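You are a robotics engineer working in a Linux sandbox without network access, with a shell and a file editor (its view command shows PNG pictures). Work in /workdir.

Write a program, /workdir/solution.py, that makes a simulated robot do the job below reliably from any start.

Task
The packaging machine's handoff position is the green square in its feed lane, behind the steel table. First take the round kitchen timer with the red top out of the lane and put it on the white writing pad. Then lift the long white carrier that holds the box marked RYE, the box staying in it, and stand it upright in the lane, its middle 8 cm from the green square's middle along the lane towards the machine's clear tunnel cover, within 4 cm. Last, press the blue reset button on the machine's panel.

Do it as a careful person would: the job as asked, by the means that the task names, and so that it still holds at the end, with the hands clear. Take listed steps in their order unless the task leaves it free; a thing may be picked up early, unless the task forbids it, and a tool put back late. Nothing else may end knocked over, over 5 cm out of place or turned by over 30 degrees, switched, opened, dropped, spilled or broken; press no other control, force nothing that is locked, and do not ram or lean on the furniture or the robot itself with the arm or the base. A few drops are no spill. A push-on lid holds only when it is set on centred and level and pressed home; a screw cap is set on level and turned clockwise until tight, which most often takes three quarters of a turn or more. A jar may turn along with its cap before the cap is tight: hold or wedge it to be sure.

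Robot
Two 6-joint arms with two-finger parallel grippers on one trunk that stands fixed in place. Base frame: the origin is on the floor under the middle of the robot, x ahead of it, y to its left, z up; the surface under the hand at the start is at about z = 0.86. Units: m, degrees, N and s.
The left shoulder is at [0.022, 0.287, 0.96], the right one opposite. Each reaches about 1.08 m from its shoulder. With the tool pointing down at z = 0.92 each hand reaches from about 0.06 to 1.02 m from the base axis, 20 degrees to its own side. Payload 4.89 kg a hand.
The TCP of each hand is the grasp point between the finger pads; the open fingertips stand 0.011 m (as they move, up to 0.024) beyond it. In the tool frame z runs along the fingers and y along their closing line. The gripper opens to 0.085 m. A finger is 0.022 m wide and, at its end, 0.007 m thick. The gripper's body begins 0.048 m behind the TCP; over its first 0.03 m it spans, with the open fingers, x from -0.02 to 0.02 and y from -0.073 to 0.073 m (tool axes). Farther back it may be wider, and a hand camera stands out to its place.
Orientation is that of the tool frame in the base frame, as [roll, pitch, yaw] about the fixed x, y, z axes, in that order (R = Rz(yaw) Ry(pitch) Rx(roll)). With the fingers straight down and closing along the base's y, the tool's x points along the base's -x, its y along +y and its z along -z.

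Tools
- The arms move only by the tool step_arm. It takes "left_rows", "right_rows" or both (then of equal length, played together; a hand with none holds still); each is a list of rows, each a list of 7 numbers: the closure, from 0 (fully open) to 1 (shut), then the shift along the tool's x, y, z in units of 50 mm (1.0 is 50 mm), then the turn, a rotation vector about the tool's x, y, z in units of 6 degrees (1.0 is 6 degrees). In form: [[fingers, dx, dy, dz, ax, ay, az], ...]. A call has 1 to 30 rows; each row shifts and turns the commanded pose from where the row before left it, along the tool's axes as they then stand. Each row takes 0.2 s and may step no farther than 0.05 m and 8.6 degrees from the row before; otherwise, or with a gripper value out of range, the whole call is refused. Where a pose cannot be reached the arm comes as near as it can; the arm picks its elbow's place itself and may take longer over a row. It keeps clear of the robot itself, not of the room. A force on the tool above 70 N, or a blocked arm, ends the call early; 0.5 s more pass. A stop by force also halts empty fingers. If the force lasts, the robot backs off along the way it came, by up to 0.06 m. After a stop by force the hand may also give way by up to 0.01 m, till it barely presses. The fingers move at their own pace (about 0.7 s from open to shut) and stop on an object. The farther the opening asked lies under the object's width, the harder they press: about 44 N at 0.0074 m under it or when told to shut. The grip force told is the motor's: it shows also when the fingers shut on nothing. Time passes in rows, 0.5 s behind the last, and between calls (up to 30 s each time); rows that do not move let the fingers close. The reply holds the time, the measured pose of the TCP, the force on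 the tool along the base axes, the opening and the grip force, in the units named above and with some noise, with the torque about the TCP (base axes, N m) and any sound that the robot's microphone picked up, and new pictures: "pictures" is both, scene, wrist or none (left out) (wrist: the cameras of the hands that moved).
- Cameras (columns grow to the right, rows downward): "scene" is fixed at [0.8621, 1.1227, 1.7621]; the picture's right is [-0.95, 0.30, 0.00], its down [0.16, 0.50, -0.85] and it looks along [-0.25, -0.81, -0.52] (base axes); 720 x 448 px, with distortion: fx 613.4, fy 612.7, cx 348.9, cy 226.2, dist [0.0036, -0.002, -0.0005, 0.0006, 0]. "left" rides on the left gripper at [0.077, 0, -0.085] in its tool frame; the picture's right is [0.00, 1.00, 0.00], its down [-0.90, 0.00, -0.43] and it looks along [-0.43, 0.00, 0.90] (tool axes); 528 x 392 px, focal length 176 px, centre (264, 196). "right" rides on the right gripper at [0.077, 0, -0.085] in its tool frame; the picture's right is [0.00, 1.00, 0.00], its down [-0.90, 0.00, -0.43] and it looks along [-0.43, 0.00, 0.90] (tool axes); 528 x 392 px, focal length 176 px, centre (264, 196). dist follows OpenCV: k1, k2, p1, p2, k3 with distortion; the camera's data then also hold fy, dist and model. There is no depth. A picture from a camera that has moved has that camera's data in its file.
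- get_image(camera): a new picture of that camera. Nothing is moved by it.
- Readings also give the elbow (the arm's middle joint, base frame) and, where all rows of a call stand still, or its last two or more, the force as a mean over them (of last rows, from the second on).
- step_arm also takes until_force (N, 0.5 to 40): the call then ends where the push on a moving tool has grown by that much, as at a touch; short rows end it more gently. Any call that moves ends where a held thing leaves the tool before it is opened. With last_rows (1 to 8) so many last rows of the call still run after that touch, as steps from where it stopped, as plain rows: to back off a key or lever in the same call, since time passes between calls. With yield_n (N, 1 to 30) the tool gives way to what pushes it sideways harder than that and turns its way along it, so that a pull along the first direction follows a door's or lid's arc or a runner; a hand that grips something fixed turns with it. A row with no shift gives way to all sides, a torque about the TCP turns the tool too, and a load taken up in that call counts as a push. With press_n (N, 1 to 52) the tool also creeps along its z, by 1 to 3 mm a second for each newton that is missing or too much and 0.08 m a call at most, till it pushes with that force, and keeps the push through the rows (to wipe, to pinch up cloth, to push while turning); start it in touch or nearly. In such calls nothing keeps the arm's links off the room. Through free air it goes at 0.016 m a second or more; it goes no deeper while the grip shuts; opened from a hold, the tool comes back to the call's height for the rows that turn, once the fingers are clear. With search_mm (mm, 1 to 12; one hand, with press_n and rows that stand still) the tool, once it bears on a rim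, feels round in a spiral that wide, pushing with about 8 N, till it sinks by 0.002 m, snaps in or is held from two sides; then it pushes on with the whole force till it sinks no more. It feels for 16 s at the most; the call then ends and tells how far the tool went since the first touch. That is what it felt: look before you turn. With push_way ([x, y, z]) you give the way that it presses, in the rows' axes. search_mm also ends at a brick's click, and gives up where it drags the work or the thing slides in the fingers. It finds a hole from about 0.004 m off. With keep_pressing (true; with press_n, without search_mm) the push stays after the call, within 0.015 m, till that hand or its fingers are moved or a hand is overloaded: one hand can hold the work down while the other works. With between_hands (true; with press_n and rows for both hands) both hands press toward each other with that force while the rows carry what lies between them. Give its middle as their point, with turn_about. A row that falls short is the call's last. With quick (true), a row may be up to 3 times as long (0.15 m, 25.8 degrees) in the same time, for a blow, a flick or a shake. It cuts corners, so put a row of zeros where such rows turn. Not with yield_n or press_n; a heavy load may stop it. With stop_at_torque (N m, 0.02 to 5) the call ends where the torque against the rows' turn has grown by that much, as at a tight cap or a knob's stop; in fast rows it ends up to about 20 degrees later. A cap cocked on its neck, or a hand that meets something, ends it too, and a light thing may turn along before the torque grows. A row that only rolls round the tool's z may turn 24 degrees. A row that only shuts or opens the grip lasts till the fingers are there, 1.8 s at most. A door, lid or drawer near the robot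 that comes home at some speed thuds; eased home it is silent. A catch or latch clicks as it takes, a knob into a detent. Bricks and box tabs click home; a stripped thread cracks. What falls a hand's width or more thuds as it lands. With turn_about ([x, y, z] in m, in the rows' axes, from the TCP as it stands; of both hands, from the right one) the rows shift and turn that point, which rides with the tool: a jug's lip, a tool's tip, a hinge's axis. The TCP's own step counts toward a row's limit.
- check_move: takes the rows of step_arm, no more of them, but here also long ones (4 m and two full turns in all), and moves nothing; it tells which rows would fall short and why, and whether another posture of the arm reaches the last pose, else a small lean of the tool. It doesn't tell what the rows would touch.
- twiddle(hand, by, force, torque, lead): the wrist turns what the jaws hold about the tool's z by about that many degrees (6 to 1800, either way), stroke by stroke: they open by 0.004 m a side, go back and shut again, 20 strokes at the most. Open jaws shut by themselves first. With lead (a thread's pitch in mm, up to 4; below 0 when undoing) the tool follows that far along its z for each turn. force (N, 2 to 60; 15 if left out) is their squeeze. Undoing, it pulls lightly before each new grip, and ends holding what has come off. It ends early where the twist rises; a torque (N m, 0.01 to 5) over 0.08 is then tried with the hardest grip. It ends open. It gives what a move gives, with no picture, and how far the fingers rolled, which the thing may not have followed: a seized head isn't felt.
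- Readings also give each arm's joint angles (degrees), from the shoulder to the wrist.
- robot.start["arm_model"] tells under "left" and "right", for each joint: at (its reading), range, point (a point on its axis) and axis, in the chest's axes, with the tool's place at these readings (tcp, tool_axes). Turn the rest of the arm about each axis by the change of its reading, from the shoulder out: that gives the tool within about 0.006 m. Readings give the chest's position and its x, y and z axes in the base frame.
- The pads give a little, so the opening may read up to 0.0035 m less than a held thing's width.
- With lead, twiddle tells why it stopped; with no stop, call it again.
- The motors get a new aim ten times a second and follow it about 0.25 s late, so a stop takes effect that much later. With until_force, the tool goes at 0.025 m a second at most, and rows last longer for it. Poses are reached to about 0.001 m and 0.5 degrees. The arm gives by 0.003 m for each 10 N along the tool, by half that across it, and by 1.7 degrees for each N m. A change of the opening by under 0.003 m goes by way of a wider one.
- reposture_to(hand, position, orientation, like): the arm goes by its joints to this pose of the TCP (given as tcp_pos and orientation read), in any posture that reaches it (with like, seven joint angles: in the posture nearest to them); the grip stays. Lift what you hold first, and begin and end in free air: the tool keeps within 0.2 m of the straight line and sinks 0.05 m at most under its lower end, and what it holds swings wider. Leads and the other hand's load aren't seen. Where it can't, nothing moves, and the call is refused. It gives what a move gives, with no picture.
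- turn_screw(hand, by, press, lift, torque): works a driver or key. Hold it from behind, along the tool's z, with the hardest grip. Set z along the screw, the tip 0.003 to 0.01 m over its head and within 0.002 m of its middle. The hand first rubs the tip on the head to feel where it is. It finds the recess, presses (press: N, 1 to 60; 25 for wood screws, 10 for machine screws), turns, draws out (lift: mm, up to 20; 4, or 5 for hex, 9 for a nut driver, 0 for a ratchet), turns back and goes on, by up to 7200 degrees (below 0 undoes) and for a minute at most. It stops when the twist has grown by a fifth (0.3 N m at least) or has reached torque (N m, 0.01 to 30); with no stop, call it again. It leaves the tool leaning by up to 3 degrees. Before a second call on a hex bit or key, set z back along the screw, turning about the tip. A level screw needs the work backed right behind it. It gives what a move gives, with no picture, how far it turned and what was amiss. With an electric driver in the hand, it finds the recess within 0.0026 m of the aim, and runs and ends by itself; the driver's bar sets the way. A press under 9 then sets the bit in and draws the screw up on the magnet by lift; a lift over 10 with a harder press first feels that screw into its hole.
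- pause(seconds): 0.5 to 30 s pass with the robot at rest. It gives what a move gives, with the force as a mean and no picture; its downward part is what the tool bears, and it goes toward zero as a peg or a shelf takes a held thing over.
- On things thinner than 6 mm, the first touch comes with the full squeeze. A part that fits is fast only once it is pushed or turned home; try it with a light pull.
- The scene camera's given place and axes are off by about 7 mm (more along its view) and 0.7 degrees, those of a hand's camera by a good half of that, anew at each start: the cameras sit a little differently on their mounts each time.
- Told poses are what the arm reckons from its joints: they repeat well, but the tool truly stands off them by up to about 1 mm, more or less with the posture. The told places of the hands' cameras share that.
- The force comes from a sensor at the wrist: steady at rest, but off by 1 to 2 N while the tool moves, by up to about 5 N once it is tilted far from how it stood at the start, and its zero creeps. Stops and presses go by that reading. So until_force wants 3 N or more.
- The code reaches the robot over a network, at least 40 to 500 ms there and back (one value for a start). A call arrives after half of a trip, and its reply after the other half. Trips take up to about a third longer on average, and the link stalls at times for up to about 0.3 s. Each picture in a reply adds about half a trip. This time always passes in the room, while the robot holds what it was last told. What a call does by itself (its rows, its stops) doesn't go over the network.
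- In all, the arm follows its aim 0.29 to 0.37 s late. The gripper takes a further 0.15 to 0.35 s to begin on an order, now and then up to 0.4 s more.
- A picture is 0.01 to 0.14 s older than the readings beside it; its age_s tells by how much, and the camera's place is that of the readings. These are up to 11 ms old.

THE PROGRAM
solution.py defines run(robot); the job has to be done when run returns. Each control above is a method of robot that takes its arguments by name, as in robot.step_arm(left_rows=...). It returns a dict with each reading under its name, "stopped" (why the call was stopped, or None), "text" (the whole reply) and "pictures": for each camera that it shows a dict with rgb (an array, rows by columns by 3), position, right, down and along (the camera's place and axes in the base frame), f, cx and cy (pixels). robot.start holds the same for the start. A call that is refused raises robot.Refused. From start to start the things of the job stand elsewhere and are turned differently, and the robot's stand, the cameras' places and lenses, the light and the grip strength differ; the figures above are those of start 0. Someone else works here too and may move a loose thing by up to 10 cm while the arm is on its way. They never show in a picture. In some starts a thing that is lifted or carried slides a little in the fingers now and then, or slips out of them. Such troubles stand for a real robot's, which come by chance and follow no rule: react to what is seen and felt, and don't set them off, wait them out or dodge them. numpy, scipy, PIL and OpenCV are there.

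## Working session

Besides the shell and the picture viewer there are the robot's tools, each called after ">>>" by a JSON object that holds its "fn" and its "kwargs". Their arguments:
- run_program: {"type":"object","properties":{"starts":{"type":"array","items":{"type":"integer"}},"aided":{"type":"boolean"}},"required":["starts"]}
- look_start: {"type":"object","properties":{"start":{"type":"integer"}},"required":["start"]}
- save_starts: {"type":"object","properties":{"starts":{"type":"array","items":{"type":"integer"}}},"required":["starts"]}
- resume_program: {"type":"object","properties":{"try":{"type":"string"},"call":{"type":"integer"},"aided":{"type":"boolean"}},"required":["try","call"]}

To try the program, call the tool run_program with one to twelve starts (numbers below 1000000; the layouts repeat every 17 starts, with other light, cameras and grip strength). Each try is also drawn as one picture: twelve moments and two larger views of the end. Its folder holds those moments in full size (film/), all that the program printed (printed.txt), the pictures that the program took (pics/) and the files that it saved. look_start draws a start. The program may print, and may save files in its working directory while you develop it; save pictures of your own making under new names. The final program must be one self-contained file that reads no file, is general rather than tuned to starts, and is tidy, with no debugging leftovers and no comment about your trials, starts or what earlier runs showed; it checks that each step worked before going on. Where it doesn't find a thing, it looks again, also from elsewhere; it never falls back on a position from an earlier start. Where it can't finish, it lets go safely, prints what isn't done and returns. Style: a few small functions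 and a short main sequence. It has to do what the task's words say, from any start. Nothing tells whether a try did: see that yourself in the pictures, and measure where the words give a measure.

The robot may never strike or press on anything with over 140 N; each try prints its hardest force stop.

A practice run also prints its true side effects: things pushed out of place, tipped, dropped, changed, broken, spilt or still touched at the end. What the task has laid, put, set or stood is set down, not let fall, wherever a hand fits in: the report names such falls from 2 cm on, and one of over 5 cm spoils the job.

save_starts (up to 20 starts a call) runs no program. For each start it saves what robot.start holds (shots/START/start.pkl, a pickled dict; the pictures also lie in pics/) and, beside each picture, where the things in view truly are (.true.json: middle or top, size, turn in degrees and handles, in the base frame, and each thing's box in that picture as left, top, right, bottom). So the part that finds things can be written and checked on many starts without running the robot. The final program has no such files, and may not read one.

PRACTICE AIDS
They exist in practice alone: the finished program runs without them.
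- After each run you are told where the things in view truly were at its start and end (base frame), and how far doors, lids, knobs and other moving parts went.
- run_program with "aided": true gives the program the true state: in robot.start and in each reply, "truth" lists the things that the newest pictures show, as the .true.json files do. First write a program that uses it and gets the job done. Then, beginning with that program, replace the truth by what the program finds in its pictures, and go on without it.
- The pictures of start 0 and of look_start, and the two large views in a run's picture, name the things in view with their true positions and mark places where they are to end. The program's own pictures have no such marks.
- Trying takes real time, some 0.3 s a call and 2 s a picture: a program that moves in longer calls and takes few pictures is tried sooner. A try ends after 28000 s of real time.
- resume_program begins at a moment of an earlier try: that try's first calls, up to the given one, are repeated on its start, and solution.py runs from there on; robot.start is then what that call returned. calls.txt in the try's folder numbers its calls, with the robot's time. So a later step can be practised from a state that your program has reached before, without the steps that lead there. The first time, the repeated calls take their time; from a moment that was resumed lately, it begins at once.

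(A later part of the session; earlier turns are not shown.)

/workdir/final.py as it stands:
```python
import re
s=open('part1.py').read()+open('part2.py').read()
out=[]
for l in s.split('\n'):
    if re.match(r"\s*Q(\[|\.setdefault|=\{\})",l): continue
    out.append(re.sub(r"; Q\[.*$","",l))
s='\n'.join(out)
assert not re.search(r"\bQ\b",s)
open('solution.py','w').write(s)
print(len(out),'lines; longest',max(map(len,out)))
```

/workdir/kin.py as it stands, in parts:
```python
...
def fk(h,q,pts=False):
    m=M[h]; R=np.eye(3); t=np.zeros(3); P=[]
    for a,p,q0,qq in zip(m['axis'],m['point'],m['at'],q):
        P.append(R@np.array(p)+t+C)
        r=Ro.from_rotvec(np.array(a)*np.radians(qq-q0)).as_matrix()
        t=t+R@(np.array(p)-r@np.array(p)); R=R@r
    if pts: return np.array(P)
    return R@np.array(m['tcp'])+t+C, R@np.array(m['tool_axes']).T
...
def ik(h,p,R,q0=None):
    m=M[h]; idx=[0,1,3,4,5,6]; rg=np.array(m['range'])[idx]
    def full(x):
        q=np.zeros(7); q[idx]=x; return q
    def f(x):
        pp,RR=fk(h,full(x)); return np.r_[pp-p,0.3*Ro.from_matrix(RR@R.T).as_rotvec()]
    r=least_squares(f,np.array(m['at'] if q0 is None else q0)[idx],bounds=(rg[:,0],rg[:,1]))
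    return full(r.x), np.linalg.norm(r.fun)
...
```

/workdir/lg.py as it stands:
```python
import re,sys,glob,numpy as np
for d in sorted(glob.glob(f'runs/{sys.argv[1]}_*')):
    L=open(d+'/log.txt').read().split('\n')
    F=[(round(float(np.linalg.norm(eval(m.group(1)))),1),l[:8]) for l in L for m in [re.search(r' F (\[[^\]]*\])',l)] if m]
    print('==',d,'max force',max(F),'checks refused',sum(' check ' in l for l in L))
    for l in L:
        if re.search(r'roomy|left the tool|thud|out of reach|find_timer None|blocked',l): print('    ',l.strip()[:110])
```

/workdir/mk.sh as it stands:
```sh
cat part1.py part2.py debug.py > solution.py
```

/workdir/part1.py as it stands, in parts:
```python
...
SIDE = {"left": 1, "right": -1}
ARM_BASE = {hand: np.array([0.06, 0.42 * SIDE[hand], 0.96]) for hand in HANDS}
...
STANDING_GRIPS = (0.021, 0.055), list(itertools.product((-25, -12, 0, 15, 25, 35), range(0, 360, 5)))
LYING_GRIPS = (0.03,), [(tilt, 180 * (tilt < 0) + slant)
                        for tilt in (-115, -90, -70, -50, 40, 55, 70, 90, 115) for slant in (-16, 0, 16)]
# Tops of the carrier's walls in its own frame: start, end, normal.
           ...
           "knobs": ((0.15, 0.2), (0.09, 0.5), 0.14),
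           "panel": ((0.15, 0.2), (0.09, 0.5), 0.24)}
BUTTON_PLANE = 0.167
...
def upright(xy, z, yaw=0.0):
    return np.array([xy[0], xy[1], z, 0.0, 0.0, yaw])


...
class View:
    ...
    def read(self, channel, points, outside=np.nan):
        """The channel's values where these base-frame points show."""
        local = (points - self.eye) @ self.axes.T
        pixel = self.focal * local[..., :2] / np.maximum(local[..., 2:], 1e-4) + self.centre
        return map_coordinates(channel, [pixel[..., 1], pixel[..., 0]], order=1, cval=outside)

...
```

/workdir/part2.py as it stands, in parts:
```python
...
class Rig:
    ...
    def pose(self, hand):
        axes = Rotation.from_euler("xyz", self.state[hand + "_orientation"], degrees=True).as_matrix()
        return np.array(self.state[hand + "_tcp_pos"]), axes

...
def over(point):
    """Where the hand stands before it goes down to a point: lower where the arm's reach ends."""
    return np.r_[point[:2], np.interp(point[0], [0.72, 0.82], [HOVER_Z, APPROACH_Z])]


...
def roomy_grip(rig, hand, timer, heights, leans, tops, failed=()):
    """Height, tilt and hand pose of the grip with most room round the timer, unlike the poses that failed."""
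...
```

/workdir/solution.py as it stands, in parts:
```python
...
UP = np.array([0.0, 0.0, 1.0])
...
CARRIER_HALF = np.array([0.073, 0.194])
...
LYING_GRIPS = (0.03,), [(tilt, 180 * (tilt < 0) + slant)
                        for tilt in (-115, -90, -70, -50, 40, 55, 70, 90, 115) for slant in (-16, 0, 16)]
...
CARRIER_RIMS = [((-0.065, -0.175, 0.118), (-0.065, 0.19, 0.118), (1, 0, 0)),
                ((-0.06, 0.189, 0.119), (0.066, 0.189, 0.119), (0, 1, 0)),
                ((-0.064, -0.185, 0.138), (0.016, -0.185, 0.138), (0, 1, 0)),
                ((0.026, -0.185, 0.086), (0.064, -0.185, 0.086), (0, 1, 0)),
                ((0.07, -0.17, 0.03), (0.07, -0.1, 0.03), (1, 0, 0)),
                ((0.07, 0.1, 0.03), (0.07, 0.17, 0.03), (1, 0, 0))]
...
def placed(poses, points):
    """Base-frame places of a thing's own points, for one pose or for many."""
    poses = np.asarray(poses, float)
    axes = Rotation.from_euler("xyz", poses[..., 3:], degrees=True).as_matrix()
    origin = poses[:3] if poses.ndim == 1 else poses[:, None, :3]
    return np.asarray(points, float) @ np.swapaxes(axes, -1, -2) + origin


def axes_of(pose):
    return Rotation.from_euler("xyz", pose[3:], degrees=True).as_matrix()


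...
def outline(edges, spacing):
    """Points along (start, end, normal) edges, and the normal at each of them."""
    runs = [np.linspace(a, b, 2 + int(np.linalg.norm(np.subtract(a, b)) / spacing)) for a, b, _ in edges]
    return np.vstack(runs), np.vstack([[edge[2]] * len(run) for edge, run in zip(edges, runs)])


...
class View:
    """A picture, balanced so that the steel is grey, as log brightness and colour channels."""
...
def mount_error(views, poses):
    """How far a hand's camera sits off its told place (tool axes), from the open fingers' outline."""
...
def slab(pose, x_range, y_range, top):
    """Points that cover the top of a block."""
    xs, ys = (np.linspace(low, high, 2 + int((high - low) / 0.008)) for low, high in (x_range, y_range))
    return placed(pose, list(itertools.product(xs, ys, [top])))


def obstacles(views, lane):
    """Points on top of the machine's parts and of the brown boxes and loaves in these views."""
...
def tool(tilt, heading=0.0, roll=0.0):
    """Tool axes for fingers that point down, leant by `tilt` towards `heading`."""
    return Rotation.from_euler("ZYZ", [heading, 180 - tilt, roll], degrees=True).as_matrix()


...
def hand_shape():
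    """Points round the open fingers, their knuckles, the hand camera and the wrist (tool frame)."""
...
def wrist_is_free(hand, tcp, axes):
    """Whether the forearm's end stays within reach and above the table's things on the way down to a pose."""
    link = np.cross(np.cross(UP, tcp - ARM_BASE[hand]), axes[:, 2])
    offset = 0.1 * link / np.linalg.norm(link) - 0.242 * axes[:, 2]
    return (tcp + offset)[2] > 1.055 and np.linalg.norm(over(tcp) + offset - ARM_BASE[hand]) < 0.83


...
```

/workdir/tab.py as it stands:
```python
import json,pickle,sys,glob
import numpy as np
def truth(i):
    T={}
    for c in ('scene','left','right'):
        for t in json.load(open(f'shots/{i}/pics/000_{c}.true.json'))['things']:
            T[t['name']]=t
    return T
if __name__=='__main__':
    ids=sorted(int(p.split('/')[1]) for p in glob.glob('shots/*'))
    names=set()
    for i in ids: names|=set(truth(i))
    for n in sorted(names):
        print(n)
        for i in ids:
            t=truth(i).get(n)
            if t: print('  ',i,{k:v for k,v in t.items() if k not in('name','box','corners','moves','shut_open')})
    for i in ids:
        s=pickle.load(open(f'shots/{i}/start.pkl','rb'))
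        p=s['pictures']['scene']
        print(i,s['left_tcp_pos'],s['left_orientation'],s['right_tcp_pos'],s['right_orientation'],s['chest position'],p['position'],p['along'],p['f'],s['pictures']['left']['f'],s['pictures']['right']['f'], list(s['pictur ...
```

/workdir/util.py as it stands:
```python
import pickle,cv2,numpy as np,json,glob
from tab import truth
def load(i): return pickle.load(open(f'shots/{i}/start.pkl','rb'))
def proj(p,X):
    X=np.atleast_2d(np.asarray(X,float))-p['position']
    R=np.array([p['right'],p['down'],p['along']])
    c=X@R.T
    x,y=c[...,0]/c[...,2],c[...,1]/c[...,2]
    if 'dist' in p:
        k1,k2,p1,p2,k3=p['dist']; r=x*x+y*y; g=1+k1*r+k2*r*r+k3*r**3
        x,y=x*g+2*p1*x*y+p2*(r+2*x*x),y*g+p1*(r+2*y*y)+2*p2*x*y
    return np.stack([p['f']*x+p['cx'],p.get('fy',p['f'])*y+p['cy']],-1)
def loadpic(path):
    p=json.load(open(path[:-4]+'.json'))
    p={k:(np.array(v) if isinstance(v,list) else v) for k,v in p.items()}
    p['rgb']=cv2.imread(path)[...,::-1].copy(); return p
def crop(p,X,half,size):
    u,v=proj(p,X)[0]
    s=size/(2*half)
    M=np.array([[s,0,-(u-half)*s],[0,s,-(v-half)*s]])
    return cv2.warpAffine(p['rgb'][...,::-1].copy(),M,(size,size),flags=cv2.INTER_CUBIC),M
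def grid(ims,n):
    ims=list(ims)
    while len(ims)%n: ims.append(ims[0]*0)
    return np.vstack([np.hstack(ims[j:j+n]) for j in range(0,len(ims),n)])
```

View /workdir/runs/037_start12/film.png

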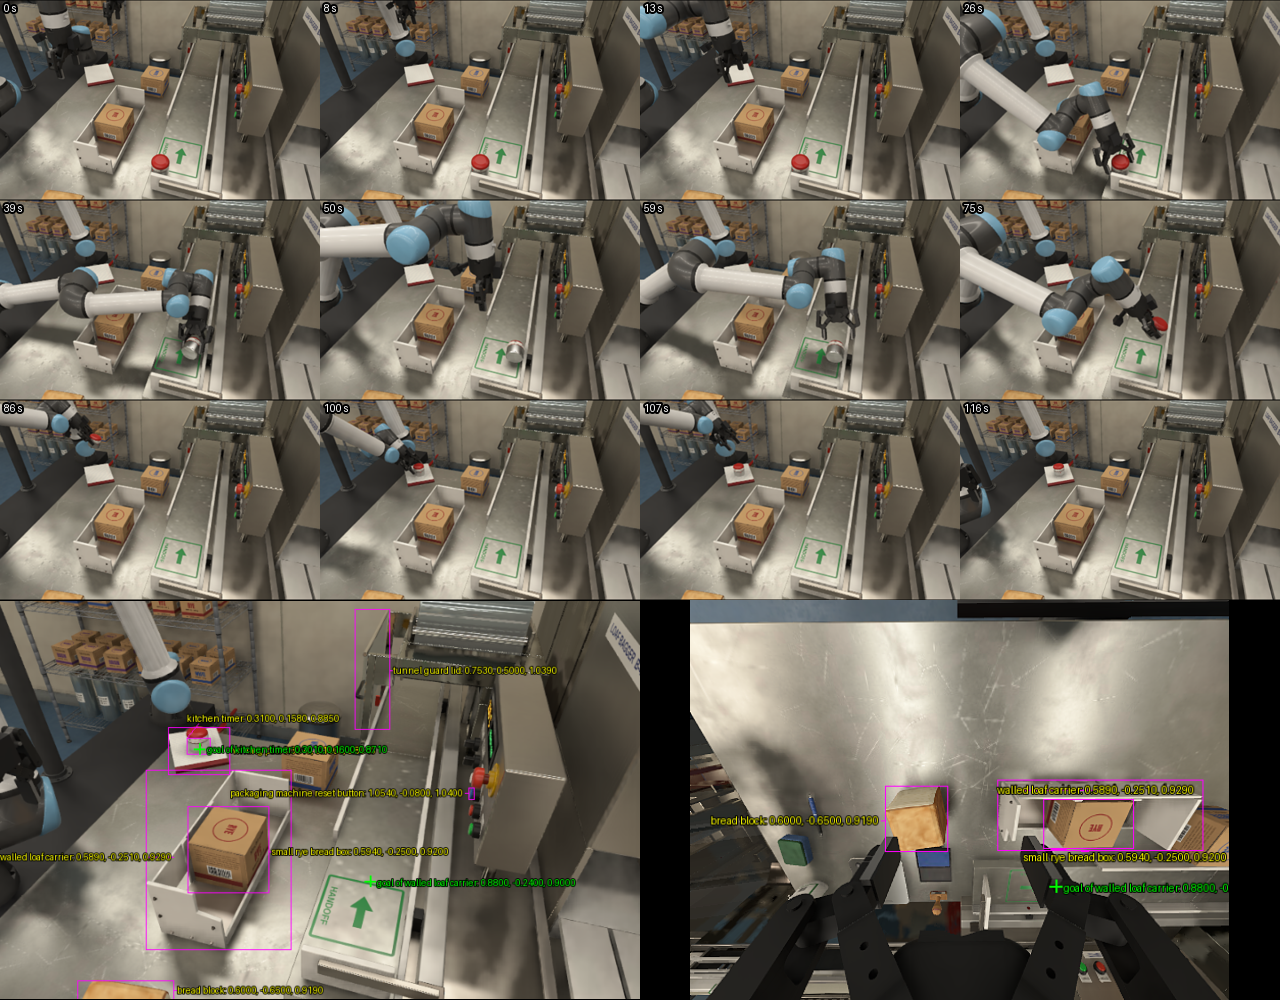

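```bash
cd /workdir && cmp solution.py sol_039.py && echo clean && grep -n "wrist_is_free" -A8 part2.py | head -70 && grep -n "Q\[\|Q\.\|Q=" part1.py part2.py && cat short.sh mid.sh wr.py
```

```text
clean
167:def wrist_is_free(hand, tcp, axes):
168-    """Whether the forearm's end stays within reach and above the table's things on the way down to a pose."""
169-    link = np.cross(np.cross(UP, tcp - ARM_BASE[hand]), axes[:, 2])
170-    offset = 0.1 * link / np.linalg.norm(link) - 0.242 * axes[:, 2]
171-    return (tcp + offset)[2] > 1.055 and np.linalg.norm(over(tcp) + offset - ARM_BASE[hand]) < 0.83
172-
173-
174-def roomy_grip(rig, hand, timer, heights, leans, tops, failed=()):
175-    """Height, tilt and hand pose of the grip with most room round the timer, unlike the poses that failed."""
--
183:            if angle_between(natural, axes) < 135 and wrist_is_free(hand, tcp, axes):
184-                swept = tcp + shape @ axes.T + lifts[:, None, None] * UP
185-                room = tree.query(swept, distance_upper_bound=0.02)[0].min(1, initial=0.02)
186-                blocked = (1 + 2 * lying(timer) * lifts[room < 0.007]).max(initial=0)
187-                again = any(np.linalg.norm(tcp - place) < 0.012 and angle_between(axes, turn) < 25
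188-                            for place, turn in failed)
189-                awkward = (4e-5 * angle_between(natural, axes) + 1e-4 * abs(tilt - 15)
190-                           + 0.3 * height + 0.03 * abs(axes[:, 1] @ UP))
191-                options.append((awkward - room.min() + blocked + again, height, tilt, (tcp, axes)))
part1.py:202:    Q['lane']=quality
part1.py:231:    Q.setdefault('timer',[]).append([f[1] for f in fits]+[0]*(3-len(fits))+[view.read(view.brown, points, 0.0).mean()])
part1.py:264:    Q['at']=view.contrast(view.red, timer, inside, outside)
part1.py:294:    Q['pad']=[round(float(f[0]),2) for f in found]
part1.py:304:    Q.setdefault('rye',[]).append(strength)
part1.py:323:    Q['carrier']=[f[1] for f in fits]
part1.py:335:    Q['button']=(solid[cell],cap.sum())
part1.py:355:Q={}
part2.py:194:            Q['room']=(_,height,tilt)
sed -E "s/ M \[[^]]*\]//; s/walled loaf //; s/the force on the tool changed.*/touch/; s/  +/ /g" runs/$1/log.txt | grep -v "get_image\|rye bread" | cut -c1-140
grep -v "get_image\|rye bread" runs/$1/log.txt | sed -E 's/  +/ /g; s/walled loaf //; s/the force on the tool changed.*/touch/; s/\[ /[/g' | awk -v a=$2 -v b=$3 '$1 ~ /^[0-9]+$/ {n=$1} n>=a && n<=b' | cut -c1-125
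from kin import *
np.set_printoptions(precision=3,suppress=True,linewidth=200)
print(M['right']['range']); q,e=ik('right',np.array([0.6,-0.3,0.89]),tool(0)); print(fk('right',q,True))
def go(h,p,R):
    q=None; R0=tool(8); w=Ro.from_matrix(R0.T@R).as_rotvec()
    for f in np.linspace(0,1,7): q,e=ik(h,np.r_[p[:2],1.01],R0@Ro.from_rotvec(w*f).as_matrix(),q)
    q2,e2=ik(h,p,R,q); return q2,max(e,e2)
for p in ([0.7,-0.3,0.891],[0.33,0.15,0.898],[0.6,0.13,0.915],[0.9,-0.25,0.93]):
    print(p)
    for t in (-60,-50,-35,-20,0,20,40):
        row=[]
        for hd in range(-150,181,30):
            q,e=go('right',np.array(p),tool(t,hd)); P=fk('right',q,True)
            w=np.r_[p[:2],1.01]-0.3*tool(t,hd)[:,2]; d=np.linalg.norm(w-[0.06,-0.29,0.96])
            row.append(('%.2f'%P[4:6,2].min() if e<1e-3 else ' -- ')+'/%.2f'%d)
        print('%4d'%t,' '.join(row))
```

```bash
cd /workdir && ls runs/041_start336/pics | grep png | tr '\n' ' '; cat > lz.py <<'E'
from util import *
import solution as so
from solution import *
np.set_printoptions(precision=3,suppress=True,linewidth=200)
lane=np.array([0.8822,-0.27,0.9,0,0,-0.2]); carrier=np.array([0.5464,-0.1445,0.86,0,0,-0.24])
walls=[slab(carrier,*zip(-CARRIER_HALF,CARRIER_HALF),0.12),placed(carrier,outline(CARRIER_RIMS,0.005)[0])]
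p0=loadpic('runs/040_start336/pics/000_left.png'); 
R0=tool(0); tcp0=p0['position']-R0@np.array([0.077,0,-0.085])
m=mount_error([View(p0)],[(tcp0,R0)]); print(m)
timer=np.array([0.6823,0.1187,0.895,0,90,26.5])
for n in ('069_left','100_left'):
    v=View(loadpic(f'runs/040_start336/pics/{n}.png'),tool(8)@m)
    ob=obstacles([v],lane); w=ob[(ob[:,1]>0.1)&(abs(ob[:,2]-0.975)<1e-3)]; print(n,'white',w.min(0),w.max(0))
    tops=np.vstack([ob,*walls]); shape=hand_shape(); lifts=np.arange(0,0.13,0.01)
    tcp=placed(timer,0.03*UP); T=tops[tops[:,2]>tcp[2]-0.018]; tree=cKDTree(T)
    for tilt,hd in LYING_GRIPS[1]:
        axes=axes_of(timer)@tool(tilt,hd)
        if tilt<0: continue
        sw=tcp+shape@axes.T+lifts[:,None,None]*UP; d,i=tree.query(sw)
        hits=[(round(lifts[a],2),shape[b].round(3).tolist(),T[i[a,b]].round(3).tolist()) for a,b in zip(*np.where(d<0.007))]
        print(tilt,hd,wrist_is_free('left',tcp,axes),Rotation.from_matrix(axes).as_euler('xyz',degrees=True).round(),len({tuple(h[1]) for h in hits}),hits[-2:])
E
python3 lz.py
```

```text
065_left.png 066_right.png 069_scene.png 071_right.png 072_scene.png 074_right.png 075_scene.png 077_right.png 079_right.png 080_scene.png 082_right.png 083_scene.png 085_right.png 089_left.png 091_left.png 100_left.png 103_left.png 105_left.png 113_left.png 115_left.png 118_left.png 127_left.png 129_left.png 132_left.png 140_left.png 142_left.png 145_left.png 158_left.png 160_left.png 162_left.png 168_left.png 172_left.png 174_left.png 177_left.png 182_left.png 191_left.png 193_left.png 196_left.png 201_left.png 210_left.png 220_left.png 222_left.png 226_left.png 227_right.png 240_left.png 241_right.png 254_left.png 255_right.png 273_left.png 274_right.png 278_right.png 280_right.png [ 0.002 -0.    -0.006]
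069_left white [0.562 0.162 0.975] [0.676 0.276 0.975]
40 -16 True [-156.  -47. -172.] 12 [(np.float64(0.09), [0.011, 0.05, 0.011], [0.676, 0.168, 0.975]), (np.float64(0.1), [0.0, 0.05, 0.011], [0.676, 0.168, 0.975])]
40 0 True [-180.  -50. -154.] 16 [(np.float64(0.08), [0.011, 0.05, 0.011], [0.67, 0.168, 0.975]), (np.float64(0.09), [0.0, 0.05, 0.011], [0.676, 0.174, 0.975])]
40 16 False [ 156.  -47. -135.] 15 [(np.float64(0.07), [0.0, 0.05, 0.011], [0.676, 0.174, 0.975]), (np.float64(0.07), [0.011, 0.05, 0.011], [0.676, 0.168, 0.975])]
55 -16 True [-161.  -33. -164.] 7 [(np.float64(0.09), [0.011, 0.05, 0.011], [0.676, 0.168, 0.975]), (np.float64(0.1), [0.011, 0.05, 0.011], [0.676, 0.168, 0.975])]
55 0 True [-180.  -35. -154.] 6 [(np.float64(0.08), [0.011, 0.05, 0.011], [0.676, 0.168, 0.975]), (np.float64(0.09), [0.0, 0.05, 0.011], [0.676, 0.174, 0.975])]
55 16 False [ 161.  -33. -143.] 4 [(np.float64(0.07), [0.0, 0.05, 0.011], [0.676, 0.174, 0.975]), (np.float64(0.07), [0.011, 0.05, 0.011], [0.676, 0.168, 0.975])]
70 -16 True [-163.  -19. -159.] 10 [(np.float64(0.08), [0.011, 0.053, -0.008], [0.676, 0.18, 0.975]), (np.float64(0.1), [0.011, 0.05, 0.011], [0.676, 0.168, 0.975])]
70 0 True [-180.  -20. -154.] 5 [(np.float64(0.07), [0.011, 0.053, -0.008], [0.676, 0.174, 0.975]), (np.float64(0.09), [0.011, 0.05, 0.011], [0.676, 0.168, 0.975])]
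70 16 True [ 163.  -19. -148.] 4 [(np.float64(0.04), [0.014, 0.06, -0.022], [0.676, 0.174, 0.975]), (np.float64(0.07), [0.011, 0.05, 0.011], [0.676, 0.168, 0.975])]
90 -16 True [-164.    0. -154.] 13 [(np.float64(0.1), [0.011, 0.05, 0.011], [0.676, 0.168, 0.975]), (np.float64(0.11), [0.011, 0.05, 0.011], [0.676, 0.168, 0.975])]
90 0 True [-180.    0. -154.] 12 [(np.float64(0.07), [0.011, 0.053, -0.008], [0.676, 0.174, 0.975]), (np.float64(0.09), [0.011, 0.05, 0.011], [0.676, 0.174, 0.975])]
90 16 True [ 164.    0. -154.] 6 [(np.float64(0.07), [0.011, 0.05, 0.011], [0.676, 0.174, 0.975]), (np.float64(0.08), [0.011, 0.05, 0.011], [0.676, 0.174, 0.975])]
115 -16 True [-162.   24. -146.] 19 [(np.float64(0.08), [0.018, 0.072, -0.032], [0.646, 0.186, 0.975]), (np.float64(0.09), [0.011, 0.053, -0.008], [0.676, 0.174, 0.975])]
115 0 True [-180.   25. -154.] 13 [(np.float64(0.07), [0.014, 0.06, -0.022], [0.664, 0.174, 0.975]), (np.float64(0.08), [0.011, 0.053, -0.008], [0.676, 0.174, 0.975])]
115 16 True [ 162.   24. -161.] 11 [(np.float64(0.08), [0.011, 0.05, 0.011], [0.676, 0.174, 0.975]), (np.float64(0.08), [0.11, -0.04, -0.075], [0.612, 0.033, 0.98])]
100_left white [0.556 0.162 0.975] [0.676 0.276 0.975]
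40 -16 True [-156.  -47. -172.] 10 [(np.float64(0.02), [-0.05, 0.015, -0.095], [0.794, 0.201, 0.93]), (np.float64(0.02), [-0.05, 0.03, -0.095], [0.789, 0.209, 0.93])]
40 0 True [-180.  -50. -154.] 14 [(np.float64(0.01), [-0.05, 0.015, -0.095], [0.794, 0.193, 0.93]), (np.float64(0.01), [-0.05, 0.03, -0.095], [0.789, 0.209, 0.93])]
40 16 False [ 156.  -47. -135.] 13 [(np.float64(0.02), [0.0, -0.073, -0.06], [0.788, 0.081, 0.93]), (np.float64(0.03), [-0.02, -0.073, -0.06], [0.793, 0.089, 0.93])]
55 -16 True [-161.  -33. -164.] 2 [(np.float64(0.0), [0.06, 0.04, -0.075], [0.67, 0.192, 0.975]), (np.float64(0.01), [-0.072, 0.03, -0.095], [0.794, 0.217, 0.93])]
55 0 True [-180.  -35. -154.] 2 [(np.float64(0.0), [-0.02, -0.073, -0.06], [0.788, 0.089, 0.93]), (np.float64(0.0), [-0.072, 0.03, -0.095], [0.794, 0.209, 0.93])]
55 16 False [ 161.  -33. -143.] 2 [(np.float64(0.01), [0.0, -0.073, -0.06], [0.783, 0.073, 0.93]), (np.float64(0.02), [-0.02, -0.073, -0.06], [0.788, 0.081, 0.93])]
70 -16 True [-163.  -19. -159.] 6 [(np.float64(0.06), [0.018, 0.072, -0.032], [0.67, 0.198, 0.975]), (np.float64(0.07), [0.018, 0.072, -0.032], [0.67, 0.198, 0.975])]
70 0 True [-180.  -20. -154.] 1 [(np.float64(0.04), [0.018, 0.072, -0.032], [0.67, 0.192, 0.975]), (np.float64(0.05), [0.018, 0.072, -0.032], [0.67, 0.192, 0.975])]
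70 16 True [ 163.  -19. -148.] 1 [(np.float64(0.01), [-0.02, -0.073, -0.06], [0.783, 0.073, 0.93])]
90 -16 True [-164.    0. -154.] 10 [(np.float64(0.07), [0.018, 0.072, -0.032], [0.658, 0.192, 0.975]), (np.float64(0.08), [0.014, 0.06, -0.022], [0.664, 0.18, 0.975])]
90 0 True [-180.    0. -154.] 5 [(np.float64(0.05), [0.018, 0.072, -0.032], [0.658, 0.186, 0.975]), (np.float64(0.06), [0.014, 0.06, -0.022], [0.664, 0.18, 0.975])]
90 16 True [ 164.    0. -154.] 2 [(np.float64(0.0), [0.02, 0.073, -0.06], [0.664, 0.174, 0.975]), (np.float64(0.03), [0.018, 0.072, -0.032], [0.664, 0.18, 0.975])]
115 -16 True [-162.   24. -146.] 12 [(np.float64(0.08), [0.014, 0.06, -0.022], [0.664, 0.18, 0.975]), (np.float64(0.08), [0.018, 0.072, -0.032], [0.646, 0.186, 0.975])]
115 0 True [-180.   25. -154.] 9 [(np.float64(0.06), [0.11, -0.04, -0.075], [0.612, 0.041, 0.98]), (np.float64(0.07), [0.014, 0.06, -0.022], [0.664, 0.174, 0.975])]
115 16 True [ 162.   24. -161.] 7 [(np.float64(0.07), [0.11, -0.02, -0.075], [0.605, 0.049, 0.98]), (np.float64(0.08), [0.11, -0.04, -0.075], [0.612, 0.033, 0.98])]
```

```bash
cd /workdir && cp part1.py v5_part1.py && cp part2.py v5_part2.py && python3 - <<'E'
s=open('part1.py').read()
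old='''           "panel": ((0.15, 0.2), (0.09, 0.5), 0.24)}'''
assert old in s
s=s.replace(old,'''           "panel": ((0.15, 0.2), (0.09, 0.5), 0.24),
           "tunnel": ((-0.135, 0.05), (0.58, 0.8), 0.27)}''')
old='''LYING_GRIPS = (0.03,), [(tilt, 180 * (tilt < 0) + slant)
                        for tilt in'''
assert old in s
s=s.replace(old,'''LYING_GRIPS = (0.03, 0.04), [(tilt, 180 * (tilt < 0) + slant)
                             for tilt in''')
open('part1.py','w').write(s)
s=open('part2.py').read()
a=s.index('def wrist_is_free'); b=s.index('def roomy_grip')
s=s[:a]+'''def forearm_end(hand, tcp, axes):
    """Where the forearm ends when the hand has this pose."""
    wrist = tcp - 0.242 * axes[:, 2]
    x, y, _ = wrist - ARM_BASE[hand]
    heading = np.arctan2(y, x) + SIDE[hand] * np.arcsin(min(0.133 / np.hypot(x, y), 1))
    across = np.array([-np.sin(heading), np.cos(heading), 0])
    link = np.cross(across, axes[:, 2])
    return wrist + 0.1 * link / np.linalg.norm(link) + 0.127 * SIDE[hand] * across


def forearm_is_free(hand, tcp, axes, tree):
    """Whether the forearm's end stays within reach, and clear of things, on the way down to a pose."""
    way = forearm_end(hand, tcp, axes) + np.linspace(over(tcp) - tcp, 0, 6)
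    return np.linalg.norm(way[0] - ARM_BASE[hand]) < 0.82 and way[-1, 2] > 1.055 and tree.query(way)[0].min() > 0.075


'''+s[b:]
s=s.replace('wrist_is_free(hand, tcp, axes):','forearm_is_free(hand, tcp, axes, tree):')
open('part2.py','w').write(s)
E
python3 final.py; cat > lz2.py <<'E'
from kin import *
import solution as N, sol_039 as O, time
np.set_printoptions(precision=3,suppress=True,linewidth=200)
rng=np.random.default_rng(1); E=[]
for _ in range(200):
    h=['left','right'][rng.integers(2)]; p=rng.uniform([0.3,-0.3,0.89],[0.85,0.3,1.05]); R=N.tool(rng.uniform(-40,40),rng.uniform(-100,100))
    q,e=ik(h,p,R)
    if e<1e-4: E.append(np.linalg.norm(fk(h,q,True)[4]-N.forearm_end(h,p,R)))
print('model error',len(E),np.percentile(E,[50,95,100]))
class Rg:
    def reaches(s,h,goal,z): return ik(h,goal[0],goal[1])[1]<2e-3 and ik(h,np.r_[goal[0][:2],z],goal[1])[1]<2e-3
diff=0
for s in range(57):
    D={}
    for f in sorted(glob.glob(f'shots/{s}/pics/*.true.json')):
        T=json.load(open(f)); T=T if isinstance(T,list) else T.get('things',T)
        for t in T: D[t['name']]=t
    if not all(k in D for k in('kitchen timer','walled loaf carrier','writing pad')): print(s,'skip'); continue
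    lane=N.upright(D['packaging machine handoff position']['top'],0.9); c=D['walled loaf carrier']; carrier=N.upright(c['centre'],0.86,c['yaw'])
    walls=[N.slab(carrier,*zip(-N.CARRIER_HALF,N.CARRIER_HALF),0.12),N.placed(carrier,N.outline(N.CARRIER_RIMS,0.005)[0])]
    timer=N.upright(D['kitchen timer']['centre'],0.9); pad=N.upright(D['writing pad']['centre'],0.868); out=[]
    for m in (O,N):
        tops=np.vstack([m.obstacles([],lane),*walls]); t0=time.time()
        hh,tilt,(tcp,ax)=m.roomy_grip(Rg(),'right',timer,*m.STANDING_GRIPS,tops); dt=time.time()-t0
        _,_,(t2,a2)=m.roomy_grip(Rg(),'right',pad,[hh],[(tilt,x) for x in range(0,360,5)],tops)
        out.append((hh,tilt,round(Ro.from_matrix(ax).as_euler('xyz',degrees=True)[2])%360,round(Ro.from_matrix(a2).as_euler('xyz',degrees=True)[2])%360))
    if out[0]!=out[1]: diff+=1; print(s,out,round(dt,2))
print('changed',diff)
E
python3 lz2.py
```

```text
814 lines; longest 117
model error 174 [0.    0.001 0.002]
changed 0
```

```bash
cd /workdir && diff sol_039.py solution.py; sh mk.sh
```

```text
48,49c48,49
< LYING_GRIPS = (0.03,), [(tilt, 180 * (tilt < 0) + slant)
<                         for tilt in (-115, -90, -70, -50, 40, 55, 70, 90, 115) for slant in (-16, 0, 16)]
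---
> LYING_GRIPS = (0.03, 0.04), [(tilt, 180 * (tilt < 0) + slant)
>                              for tilt in (-115, -90, -70, -50, 40, 55, 70, 90, 115) for slant in (-16, 0, 16)]
67c67,68
<            "panel": ((0.15, 0.2), (0.09, 0.5), 0.24)}
---
>            "panel": ((0.15, 0.2), (0.09, 0.5), 0.24),
>            "tunnel": ((-0.135, 0.05), (0.58, 0.8), 0.27)}
514,518c515,528
< def wrist_is_free(hand, tcp, axes):
<     """Whether the forearm's end stays within reach and above the table's things on the way down to a pose."""
<     link = np.cross(np.cross(UP, tcp - ARM_BASE[hand]), axes[:, 2])
<     offset = 0.1 * link / np.linalg.norm(link) - 0.242 * axes[:, 2]
<     return (tcp + offset)[2] > 1.055 and np.linalg.norm(over(tcp) + offset - ARM_BASE[hand]) < 0.83
---
> def forearm_end(hand, tcp, axes):
>     """Where the forearm ends when the hand has this pose."""
>     wrist = tcp - 0.242 * axes[:, 2]
>     x, y, _ = wrist - ARM_BASE[hand]
>     heading = np.arctan2(y, x) + SIDE[hand] * np.arcsin(min(0.133 / np.hypot(x, y), 1))
>     across = np.array([-np.sin(heading), np.cos(heading), 0])
>     link = np.cross(across, axes[:, 2])
>     return wrist + 0.1 * link / np.linalg.norm(link) + 0.127 * SIDE[hand] * across
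> 
> 
> def forearm_is_free(hand, tcp, axes, tree):
>     """Whether the forearm's end stays within reach, and clear of things, on the way down to a pose."""
>     way = forearm_end(hand, tcp, axes) + np.linspace(over(tcp) - tcp, 0, 6)
>     return np.linalg.norm(way[0] - ARM_BASE[hand]) < 0.82 and way[-1, 2] > 1.055 and tree.query(way)[0].min() > 0.075
530c540
<             if angle_between(natural, axes) < 135 and wrist_is_free(hand, tcp, axes):
---
>             if angle_between(natural, axes) < 135 and forearm_is_free(hand, tcp, axes, tree):
```

>>> {"fn": "resume_program", "kwargs": {"try": "040_start336", "call": 51, "aided": true}}

```text
start 336: the program ran to its end; ended at 320 s after 133 calls; force stops 0; side effects: none; picture: runs/042_start336/film.png
truly, at the start (base frame, m): kitchen timer middle [0.912, -0.311, 0.917], turned 22.0 degrees; writing pad middle [0.322, 0.043, 0.864], turned 40.0 degrees; walled loaf carrier middle [0.545, -0.146, 0.929], turned 0.0 degrees; packaging machine handoff position top [0.88, -0.27, 0.9], turned -90.0 degrees; packaging machine reset button middle [1.054, -0.03, 1.04], slid to -0.0 (shut 0.0, open 0.004); small white bread box middle [0.62, 0.216, 0.915], turned -92.0 degrees; small rye bread box middle [0.55, -0.144, 0.92], turned -90.0 degrees
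truly, at the end (base frame, m): kitchen timer middle [0.322, 0.042, 0.885], turned -132.0 degrees; writing pad middle [0.323, 0.043, 0.864], turned 40.0 degrees; walled loaf carrier middle [0.883, -0.189, 0.969], turned 0.0 degrees; packaging machine reset button middle [1.054, -0.03, 1.04], slid to -0.0 (shut 0.0, open 0.004); bread block middle [0.6, -0.6, 0.919]; tunnel guard lid middle [0.753, 0.55, 1.039], turned to -0.0 degrees (shut 0.0, open 195.0)
truly, parts that move: packaging machine reset button slides from 0 (shut) to 4 (open) mm: -0 at the start, -0 to 3.4 on the way, -0 at the end; dial turns from 0 (shut) to 355 (open) degrees: 1 at the start, 0.7 to 4.8 on the way, 1 at the end; tunnel guard lid turns from 0 (shut) to 195 (open) degrees: -0 at the start, -0 to -0 on the way, -0 at the end; tool drawer slides from 0 (shut) to 360 (open) mm: 0 at the start, 0 to 0 on the way, 0 at the end; packaging machine emergency stop slides from 0 (shut) to 8 (open) mm: 0 at the start, 0 to 0 on the way, 0 at the end; feed pusher slides from 0 (shut) to 1280 (open) mm: 0 at the start, 0 to 0 on the way, 0 at the end; packaging machine start button slides from 0 (shut) to 4 (open) mm: -0 at the start, -0 to -0 on the way, -0 at the end; packaging machine stop button slides from 0 (shut) to 4 (open) mm: -0 at the start, -0 to -0 on the way, -0 at the end
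```

```bash
cd /workdir && python3 lg.py 042; grep -c leant runs/042_start336/log.txt; sh mid.sh 042_start336 22 100
```

```text
== runs/042_start336 max force (11.0, '93 243.7') checks refused 0
     find_timer None {'timer': [[0.081, 0.477, 0.282, 0.002], [0.07, 0.399, 0.244, 0.002]]}
     find_timer None {}
     roomy_grip  {'room': [1.088, 0.04, 90.0]}
     roomy_grip  {'room': [-0.004, 0.039, 40.0]}
     roomy_grip  {'room': [-0.002, 0.03, -70.0]}
     roomy_grip  {'room': [-0.014, 0.021, 15.0]}
     roomy_grip  {'room': [-0.013, 0.024, 15.0]}
0
22 117.6 l [0.8258, 0.1621, 1.0508] [-180 15 180] F [0.0, -0.2, -1.3] M [0.06, 0.0, 0.01] w 0.0851 0.0
 find_timer [0.6834 0.1168 0.895 0. 90. 27.3551] {'timer': [[0.216, 0.724, 0.6, 0.001]]} ERR [-14.6 -10.2]
 roomy_grip {'room': [1.088, 0.04, 90.0]} 
25 121.0 l [0.7189, 0.1351, 1.0501] [164 0 -153] F [0.1, -0.6, -1.5] M [0.13, 0.03, 0.03] w 0.0851 0.0
26 127.8 l [0.7178, 0.1361, 0.9034] [164 0 -152] F [-0.1, -0.5, -0.8] M [0.1, -0.01, 0.02] w 0.0851 0.0
27 129.1 l [0.7175, 0.136, 0.8939] [164 0 -152] F [0.3, -0.3, -1.1] M [0.07, 0.05, 0.02] w 0.0851 0.1
28 131.1 l [0.7175, 0.1358, 0.8941] [164 0 -152] F [0.3, 0.1, -0.4] M [-0.01, 0.04, 0.04] w 0.0614 30.1
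29 133.4 l [0.7179, 0.1362, 1.05] [164 -1 -152] F [-0.3, -0.5, -3.1] M [0.11, -0.05, -0.02] w 0.0611 29.7
 TRUE kitchen timer [0.698, 0.128, 1.047] -63.0 91
30 137.1 l [0.7183, 0.1364, 1.0515] [180 35 160] F [0.0, 0.6, -2.4] M [-0.01, 0.01, -0.05] w 0.0611 29.4
 TRUE kitchen timer [0.704, 0.142, 1.036] -139.0 55
31 138.1 l [0.7181, 0.1358, 1.0532] [-180 35 160] F [-0.5, 0.4, -2.4] M [-0.01, -0.07, -0.04] w 0.0611 29.7
 TRUE kitchen timer [0.704, 0.142, 1.038] -139.0 55
32 139.6 l [0.6726, 0.1005, 1.0528] [-180 35 160] F [0.0, 0.8, -2.7] M [-0.03, -0.01, -0.07] w 0.0611 30.2
 TRUE kitchen timer [0.658, 0.106, 1.037] -139.0 55
33 142.4 l [0.422, 0.1018, 1.0528] [-180 35 160] F [-0.1, 0.3, -2.7] M [0.02, -0.01, -0.04] w 0.0611 29.7
 TRUE kitchen timer [0.408, 0.108, 1.037] -139.0 55
34 144.3 l [0.3241, 0.0431, 1.0797] [180 35 160] F [-0.4, 0.6, -1.8] M [-0.01, 0.0, -0.05] w 0.0611 29.3
 TRUE kitchen timer [0.31, 0.049, 1.064] -139.0 55
 find_pad None {'pad': []} 
 find_pad [0.3449 0.0527 0.868 0. 0. 38.8388] {'pad': [1.53, 1.05, 0.93, 0.74]} ERR [22.9 9.7]
 roomy_grip {'room': [-0.004, 0.039, 40.0]} 
38 147.3 l [0.345, 0.0523, 1.0502] [180 40 -172] F [-0.6, 0.0, -2.6] M [0.11, -0.1, 0.0] w 0.0611 29.6
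 TRUE kitchen timer [0.331, 0.05, 1.033] -113.0 50
39 148.7 l [0.3449, 0.0528, 0.9768] [-180 40 -171] F [-0.1, 0.5, -2.7] M [0.07, -0.04, -0.02] w 0.0611 29.6
 TRUE kitchen timer [0.331, 0.051, 0.96] -113.0 50
40 152.9 l [0.3455, 0.0526, 0.9173] [-180 40 -171] F [-0.2, -0.4, -0.9] M [0.12, -0.06, 0.02] w 0.0611 29.4
 ! stopped in row 17 (left hand): touch
 TRUE kitchen timer [0.331, 0.05, 0.9] -112.0 50
41 154.0 l [0.3451, 0.0528, 0.9172] [-180 40 -171] F [1.8, 0.3, 8.8] M [0.04, -0.04, -0.01] w 0.0611 29.0
42 156.9 l [0.345, 0.0528, 0.9173] [-180 40 -171] F [-0.4, 0.3, -1.5] M [0.1, -0.13, -0.01] w 0.0851 0.1
43 159.1 l [0.3456, 0.0517, 1.0753] [180 40 -171] F [-0.2, 0.1, -1.4] M [0.09, -0.1, -0.02] w 0.0851 0.0
44 161.1 l [0.3047, 0.0533, 1.1599] [-180 8 -180] F [0.2, -0.7, -1.5] M [0.11, 0.03, 0.0] w 0.0851 0.1
 find_timer [0.4212 0.0637 0.895 0. 90. 189.0658] {'timer': [[0.272, 0.376, 0.392, 0.466], [0.406, 0.095, 0.699, 0.0]]} ERR [
46 163.4 l [0.3818, 0.0636, 1.1602] [-180 8 180] F [-0.6, -0.1, -0.7] M [0.01, -0.07, 0.0] w 0.0851 0.0
48 165.2 l [0.3722, 0.0489, 1.0497] [180 15 180] F [-0.6, -0.3, -0.9] M [0.08, -0.07, 0.01] w 0.0851 0.1
 find_timer [0.4208 0.0657 0.895 0. 90. 189.593 ] {'timer': [[0.442, 0.07, 0.734, 0.0], [0.303, 0.455, 0.16, 0.0]]} ERR [88.8
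 roomy_grip {'room': [-0.002, 0.03, -70.0]} 
51 167.7 l [0.3914, 0.0603, 1.0502] [-180 20 -170] F [-0.4, 0.2, -0.9] M [0.01, -0.06, -0.02] w 0.0851 0.0
52 174.6 l [0.3903, 0.0595, 0.9043] [-180 20 -170] F [-0.1, 0.1, 0.0] M [0.05, 0.04, 0.0] w 0.0851 0.0
53 175.8 l [0.3906, 0.0596, 0.8945] [-180 20 -170] F [-0.1, -0.6, -0.1] M [0.13, 0.02, 0.03] w 0.0851 0.1
54 178.4 l [0.3906, 0.0596, 0.8946] [-180 20 -170] F [0.4, 0.4, -0.5] M [0.0, 0.08, -0.01] w 0.0 22.9
 TRUE kitchen timer [0.313, 0.047, 0.885] -132.0 0
55 180.9 l [0.3906, 0.0596, 0.8946] [-180 20 -170] F [-0.2, 0.5, 0.1] M [-0.02, 0.02, -0.03] w 0.0847 0.0
56 183.3 l [0.3904, 0.0594, 1.0795] [-180 20 -170] F [0.9, -0.6, -1.2] M [0.14, 0.11, 0.04] w 0.0847 0.0
57 184.8 l [0.3504, 0.0585, 1.1604] [180 8 180] F [0.7, 0.7, -0.3] M [-0.07, 0.13, -0.03] w 0.0847 0.2
 find_timer [0.313 0.0453 0.864 0. 0. 0. ] {'timer': [[0.279, 0.386, 0.391, 0.47], [0.909, 0.0, 0.0, 0.0]]} ERR [0. -1.7]
59 186.9 l [0.2729, 0.0456, 1.1602] [180 8 180] F [0.0, 0.4, -0.6] M [-0.03, 0.03, -0.01] w 0.0847 0.1
61 188.9 l [0.3629, 0.0451, 1.0493] [-180 14 -180] F [-0.6, 0.1, -0.6] M [0.02, -0.09, 0.0] w 0.0847 0.2
 find_timer [0.3129 0.0468 0.864 0. 0. 0. ] {'timer': [[0.834, 0.0, 0.0, 0.0], [0.212, 0.174, 0.025, 0.0]]} ERR [-0.1 -0.2]
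 roomy_grip {'room': [-0.014, 0.021, 15.0]} 
64 191.8 l [0.3125, 0.0473, 1.0501] [180 15 160] F [-0.1, 0.1, -0.3] M [0.04, 0.03, -0.01] w 0.0847 0.0
65 198.6 l [0.3129, 0.0472, 0.9037] [180 15 160] F [0.7, -0.4, -0.8] M [0.07, 0.11, 0.0] w 0.0847 0.0
66 200.3 l [0.313, 0.0469, 0.8849] [180 15 160] F [0.3, -0.6, 0.0] M [0.12, 0.08, 0.01] w 0.0847 0.0
 timer_is_at {'at': [1.014, 1.11, 1.015, 1.026, 1.059, 1.005, 0.736, 1.047, 1.033]} 
68 202.7 l [0.3127, 0.0469, 0.888] [180 15 160] F [-2.4, -0.8, 8.8] M [0.0, -0.1, -0.02] w 0.0636 28.7
69 204.9 l [0.3132, 0.048, 1.0461] [180 15 160] F [0.3, 0.1, -2.7] M [0.01, 0.03, -0.02] w 0.0633 28.5
 TRUE kitchen timer [0.314, 0.048, 1.043] -132.0 0
70 206.0 l [0.3134, 0.0468, 1.0389] [-180 15 160] F [-0.1, 0.2, -1.9] M [0.01, 0.02, 0.0] w 0.0633 28.7
 TRUE kitchen timer [0.314, 0.047, 1.036] -132.0 0
71 207.0 l [0.3117, 0.0464, 1.037] [180 15 160] F [0.3, -0.5, -1.6] M [0.12, 0.08, 0.02] w 0.0633 28.9
 TRUE kitchen timer [0.313, 0.047, 1.034] -132.0 0
72 208.2 l [0.3249, 0.0436, 1.0803] [-180 15 160] F [-0.3, 0.1, -2.9] M [-0.01, -0.04, -0.02] w 0.0633 28.8
 TRUE kitchen timer [0.326, 0.044, 1.077] -133.0 1
 find_pad [0.3214 0.0425 0.868 0. 0. 40.3696] {'pad': [2.37, 1.71]} ERR [-1.6 -0.5]
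 roomy_grip {'room': [-0.013, 0.024, 15.0]} 
75 210.2 l [0.3217, 0.0423, 1.0503] [180 15 161] F [0.1, 0.5, -1.8] M [-0.03, 0.05, -0.04] w 0.0633 28.7
 TRUE kitchen timer [0.322, 0.042, 1.047] -132.0 0
76 211.9 l [0.3207, 0.0432, 0.9618] [-180 15 160] F [-0.3, 0.0, -1.9] M [0.03, 0.0, -0.01] w 0.0633 28.4
 TRUE kitchen timer [0.322, 0.043, 0.959] -132.0 1
77 216.9 l [0.3218, 0.042, 0.8887] [-180 15 160] F [0.2, -0.3, -0.8] M [0.11, -0.02, 0.01] w 0.0633 28.0
 ! stopped in row 21 (left hand): touch
 TRUE kitchen timer [0.322, 0.042, 0.885] -132.0 0
78 217.9 l [0.3216, 0.0419, 0.8885] [180 15 160] F [0.7, -1.0, 8.8] M [0.21, -0.01, 0.0] w 0.0633 28.1
79 220.6 l [0.3215, 0.042, 0.8886] [180 15 160] F [0.2, 0.7, -0.4] M [-0.06, 0.05, -0.03] w 0.0851 0.1
80 223.1 l [0.3219, 0.0438, 1.0749] [-180 15 160] F [-1.3, -0.1, -0.6] M [0.03, -0.16, 0.0] w 0.0851 0.1
81 224.1 l [0.322, 0.0438, 1.0802] [-180 15 160] F [-0.3, 0.0, -0.6] M [0.03, -0.02, -0.01] w 0.0851 0.0
82 225.7 l [0.2999, 0.0423, 1.1602] [180 8 180] F [0.0, 0.2, -0.6] M [-0.02, 0.01, -0.01] w 0.0851 0.0
 find_timer [0.3233 0.0408 0.864 0. 0. 0. ] {'timer': [[0.28, 0.38, 0.378, 0.475], [0.978, 0.0, 0.0, 0.0]]} ERR [1.3 -1.2]
84 227.6 l [0.3004, 0.0408, 1.1599] [180 8 180] F [-0.7, 0.2, -0.9] M [-0.01, -0.09, -0.02] w 0.0851 0.1
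 find_pad [0.3218 0.0411 0.868 0. 0. 40.3392] {'pad': [2.33, 1.59]} ERR [-1.2 -1.9]
86 230.3 l [0.5433, 0.0455, 1.1247] [-180 30 -180] F [0.0, -0.3, -0.5] M [0.12, 0.01, 0.03] w 0.0851 0.1
86 230.3 r [0.5416, -0.3293, 1.138] [-180 15 180] F [1.1, 0.5, 0.0] M [-0.05, 0.14, -0.01] w 0.0851 0.0
87 232.2 l [0.5438, 0.044, 1.0496] [-180 30 180] F [-0.6, -0.4, -1.4] M [0.12, -0.12, 0.03] w 0.0278 0.1
87 232.2 r [0.5424, -0.3296, 1.0627] [180 15 180] F [0.0, 0.4, -0.2] M [-0.05, 0.0, -0.01] w 0.0281 0.0
 find_carrier [0.5453 -0.1464 0.86 0. 0. 0.3891] {'rye': [0.231, 0.266], 'carrier': [0.414, 0.414, 0.414]} ERR [0.3 -0.4]
90 236.3 l [0.5401, 0.0428, 1.0251] [180 30 -180] F [0.1, 0.0, 0.4] M [0.08, 0.09, 0.01] w 0.0278 0.0
90 236.3 r [0.5421, -0.3316, 1.0387] [180 15 -180] F [0.0, 0.5, 0.5] M [-0.06, 0.03, -0.01] w 0.0281 0.2
91 240.1 l [0.5393, 0.0429, 0.955] [180 30 -179] F [-0.5, -0.5, -0.3] M [0.14, -0.03, 0.04] w 0.0278 0.1
91 240.1 r [0.5434, -0.3315, 0.9673] [180 15 -180] F [0.3, 0.1, -0.1] M [0.0, 0.04, 0.01] w 0.0281 0.0
92 242.2 l [0.5392, 0.0427, 0.9549] [180 30 -180] F [-0.4, -1.6, -1.1] M [0.15, -0.08, -0.22] w 0.0081 30.0
92 242.2 r [0.5433, -0.3311, 0.9673] [180 15 -180] F [-0.6, 2.9, 0.7] M [0.01, 0.08, -0.07] w 0.0081 29.1
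93 243.7 l [0.5399, 0.0421, 0.9909] [-180 30 -179] F [-1.8, -4.4, -0.9] M [0.23, -0.12, 0.12] w 0.0092 4.1
93 243.7 r [0.5426, -0.3315, 0.9994] [-177 15 -179] F [0.8, 5.1, -9.7] M [-1.36, 0.01, -0.2] w 0.0092 29.5
 TRUE carrier [0.543, -0.15, 0.945] 0.0 5
94 245.1 l [0.5401, 0.0415, 0.9906] [-179 30 -178] F [-0.3, -2.4, -1.1] M [-0.47, -0.01, 0.08] w 0.0085 29.8
94 245.1 r [0.5433, -0.3325, 0.9944] [-177 15 -179] F [0.1, 2.0, -9.6] M [-0.72, -0.14, -0.04] w 0.0081 29.8
 ! stopped in row 3 (left hand): touch
 TRUE carrier [0.544, -0.151, 0.943] 0.0 4
95 246.1 l [0.54, 0.0415, 0.9906] [-179 30 -178] F [0.2, -4.1, 9.2] M [-0.29, 0.0, 0.05] w 0.0085 30.2
95 246.1 r [0.5431, -0.3324, 0.9905] [-177 15 -179] F [0.4, 0.4, -6.0] M [-0.34, 0.04, -0.06] w 0.0081 29.9
 TRUE carrier [0.544, -0.15, 0.94] 0.0 3
96 248.6 r [0.5436, -0.3323, 0.9677] [-179 15 -179] F [1.0, -0.7, -1.8] M [0.5, -0.05, -0.03] w 0.0081 29.8
 ! stopped in row 9 (right hand): touch
 TRUE carrier [0.544, -0.148, 0.929] 0.0 0
97 249.6 l [0.5399, 0.0415, 0.9905] [-180 31 -180] F [-0.9, 0.6, 9.9] M [0.23, 0.19, -0.05] w 0.0081 30.1
97 249.6 r [0.5435, -0.3322, 0.9677] [-179 15 -179] F [0.7, -3.2, 9.8] M [0.64, 0.03, 0.04] w 0.0081 30.0
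98 252.1 l [0.5399, 0.0414, 0.9905] [-180 31 -180] F [0.2, 0.0, -1.2] M [0.09, 0.0, -0.01] w 0.0278 0.0
98 252.1 r [0.5435, -0.3323, 0.9677] [-179 15 -179] F [-0.1, 0.1, -0.3] M [0.0, -0.02, 0.01] w 0.0278 0.0
99 253.9 l [0.54, 0.0413, 1.0754] [-180 31 -180] F [-0.3, 0.2, -1.4] M [0.06, -0.08, -0.01] w 0.0278 0.1
99 253.9 r [0.5436, -0.329, 1.0755] [-178 15 -179] F [0.0, -0.4, -0.3] M [0.07, 0.0, 0.01] w 0.0278 0.1
100 255.0 l [0.5407, 0.0423, 1.0494] [-180 30 -180] F [-0.9, -0.3, -0.9] M [0.12, -0.12, 0.03] w 0.0278 0.0
100 255.0 r [0.5427, -0.3319, 1.0628] [-180 15 -180] F [-0.2, 0.4, -0.6] M [-0.03, -0.04, -0.02] w 0.0278 0.2
 find_carrier [0.5442 -0.1486 0.86 0. 0. 0.8567] {'rye': [0.227, 0.276], 'carrier': [0.413, 0.413, 0.413]} ERR [0.2 -0.6]
```

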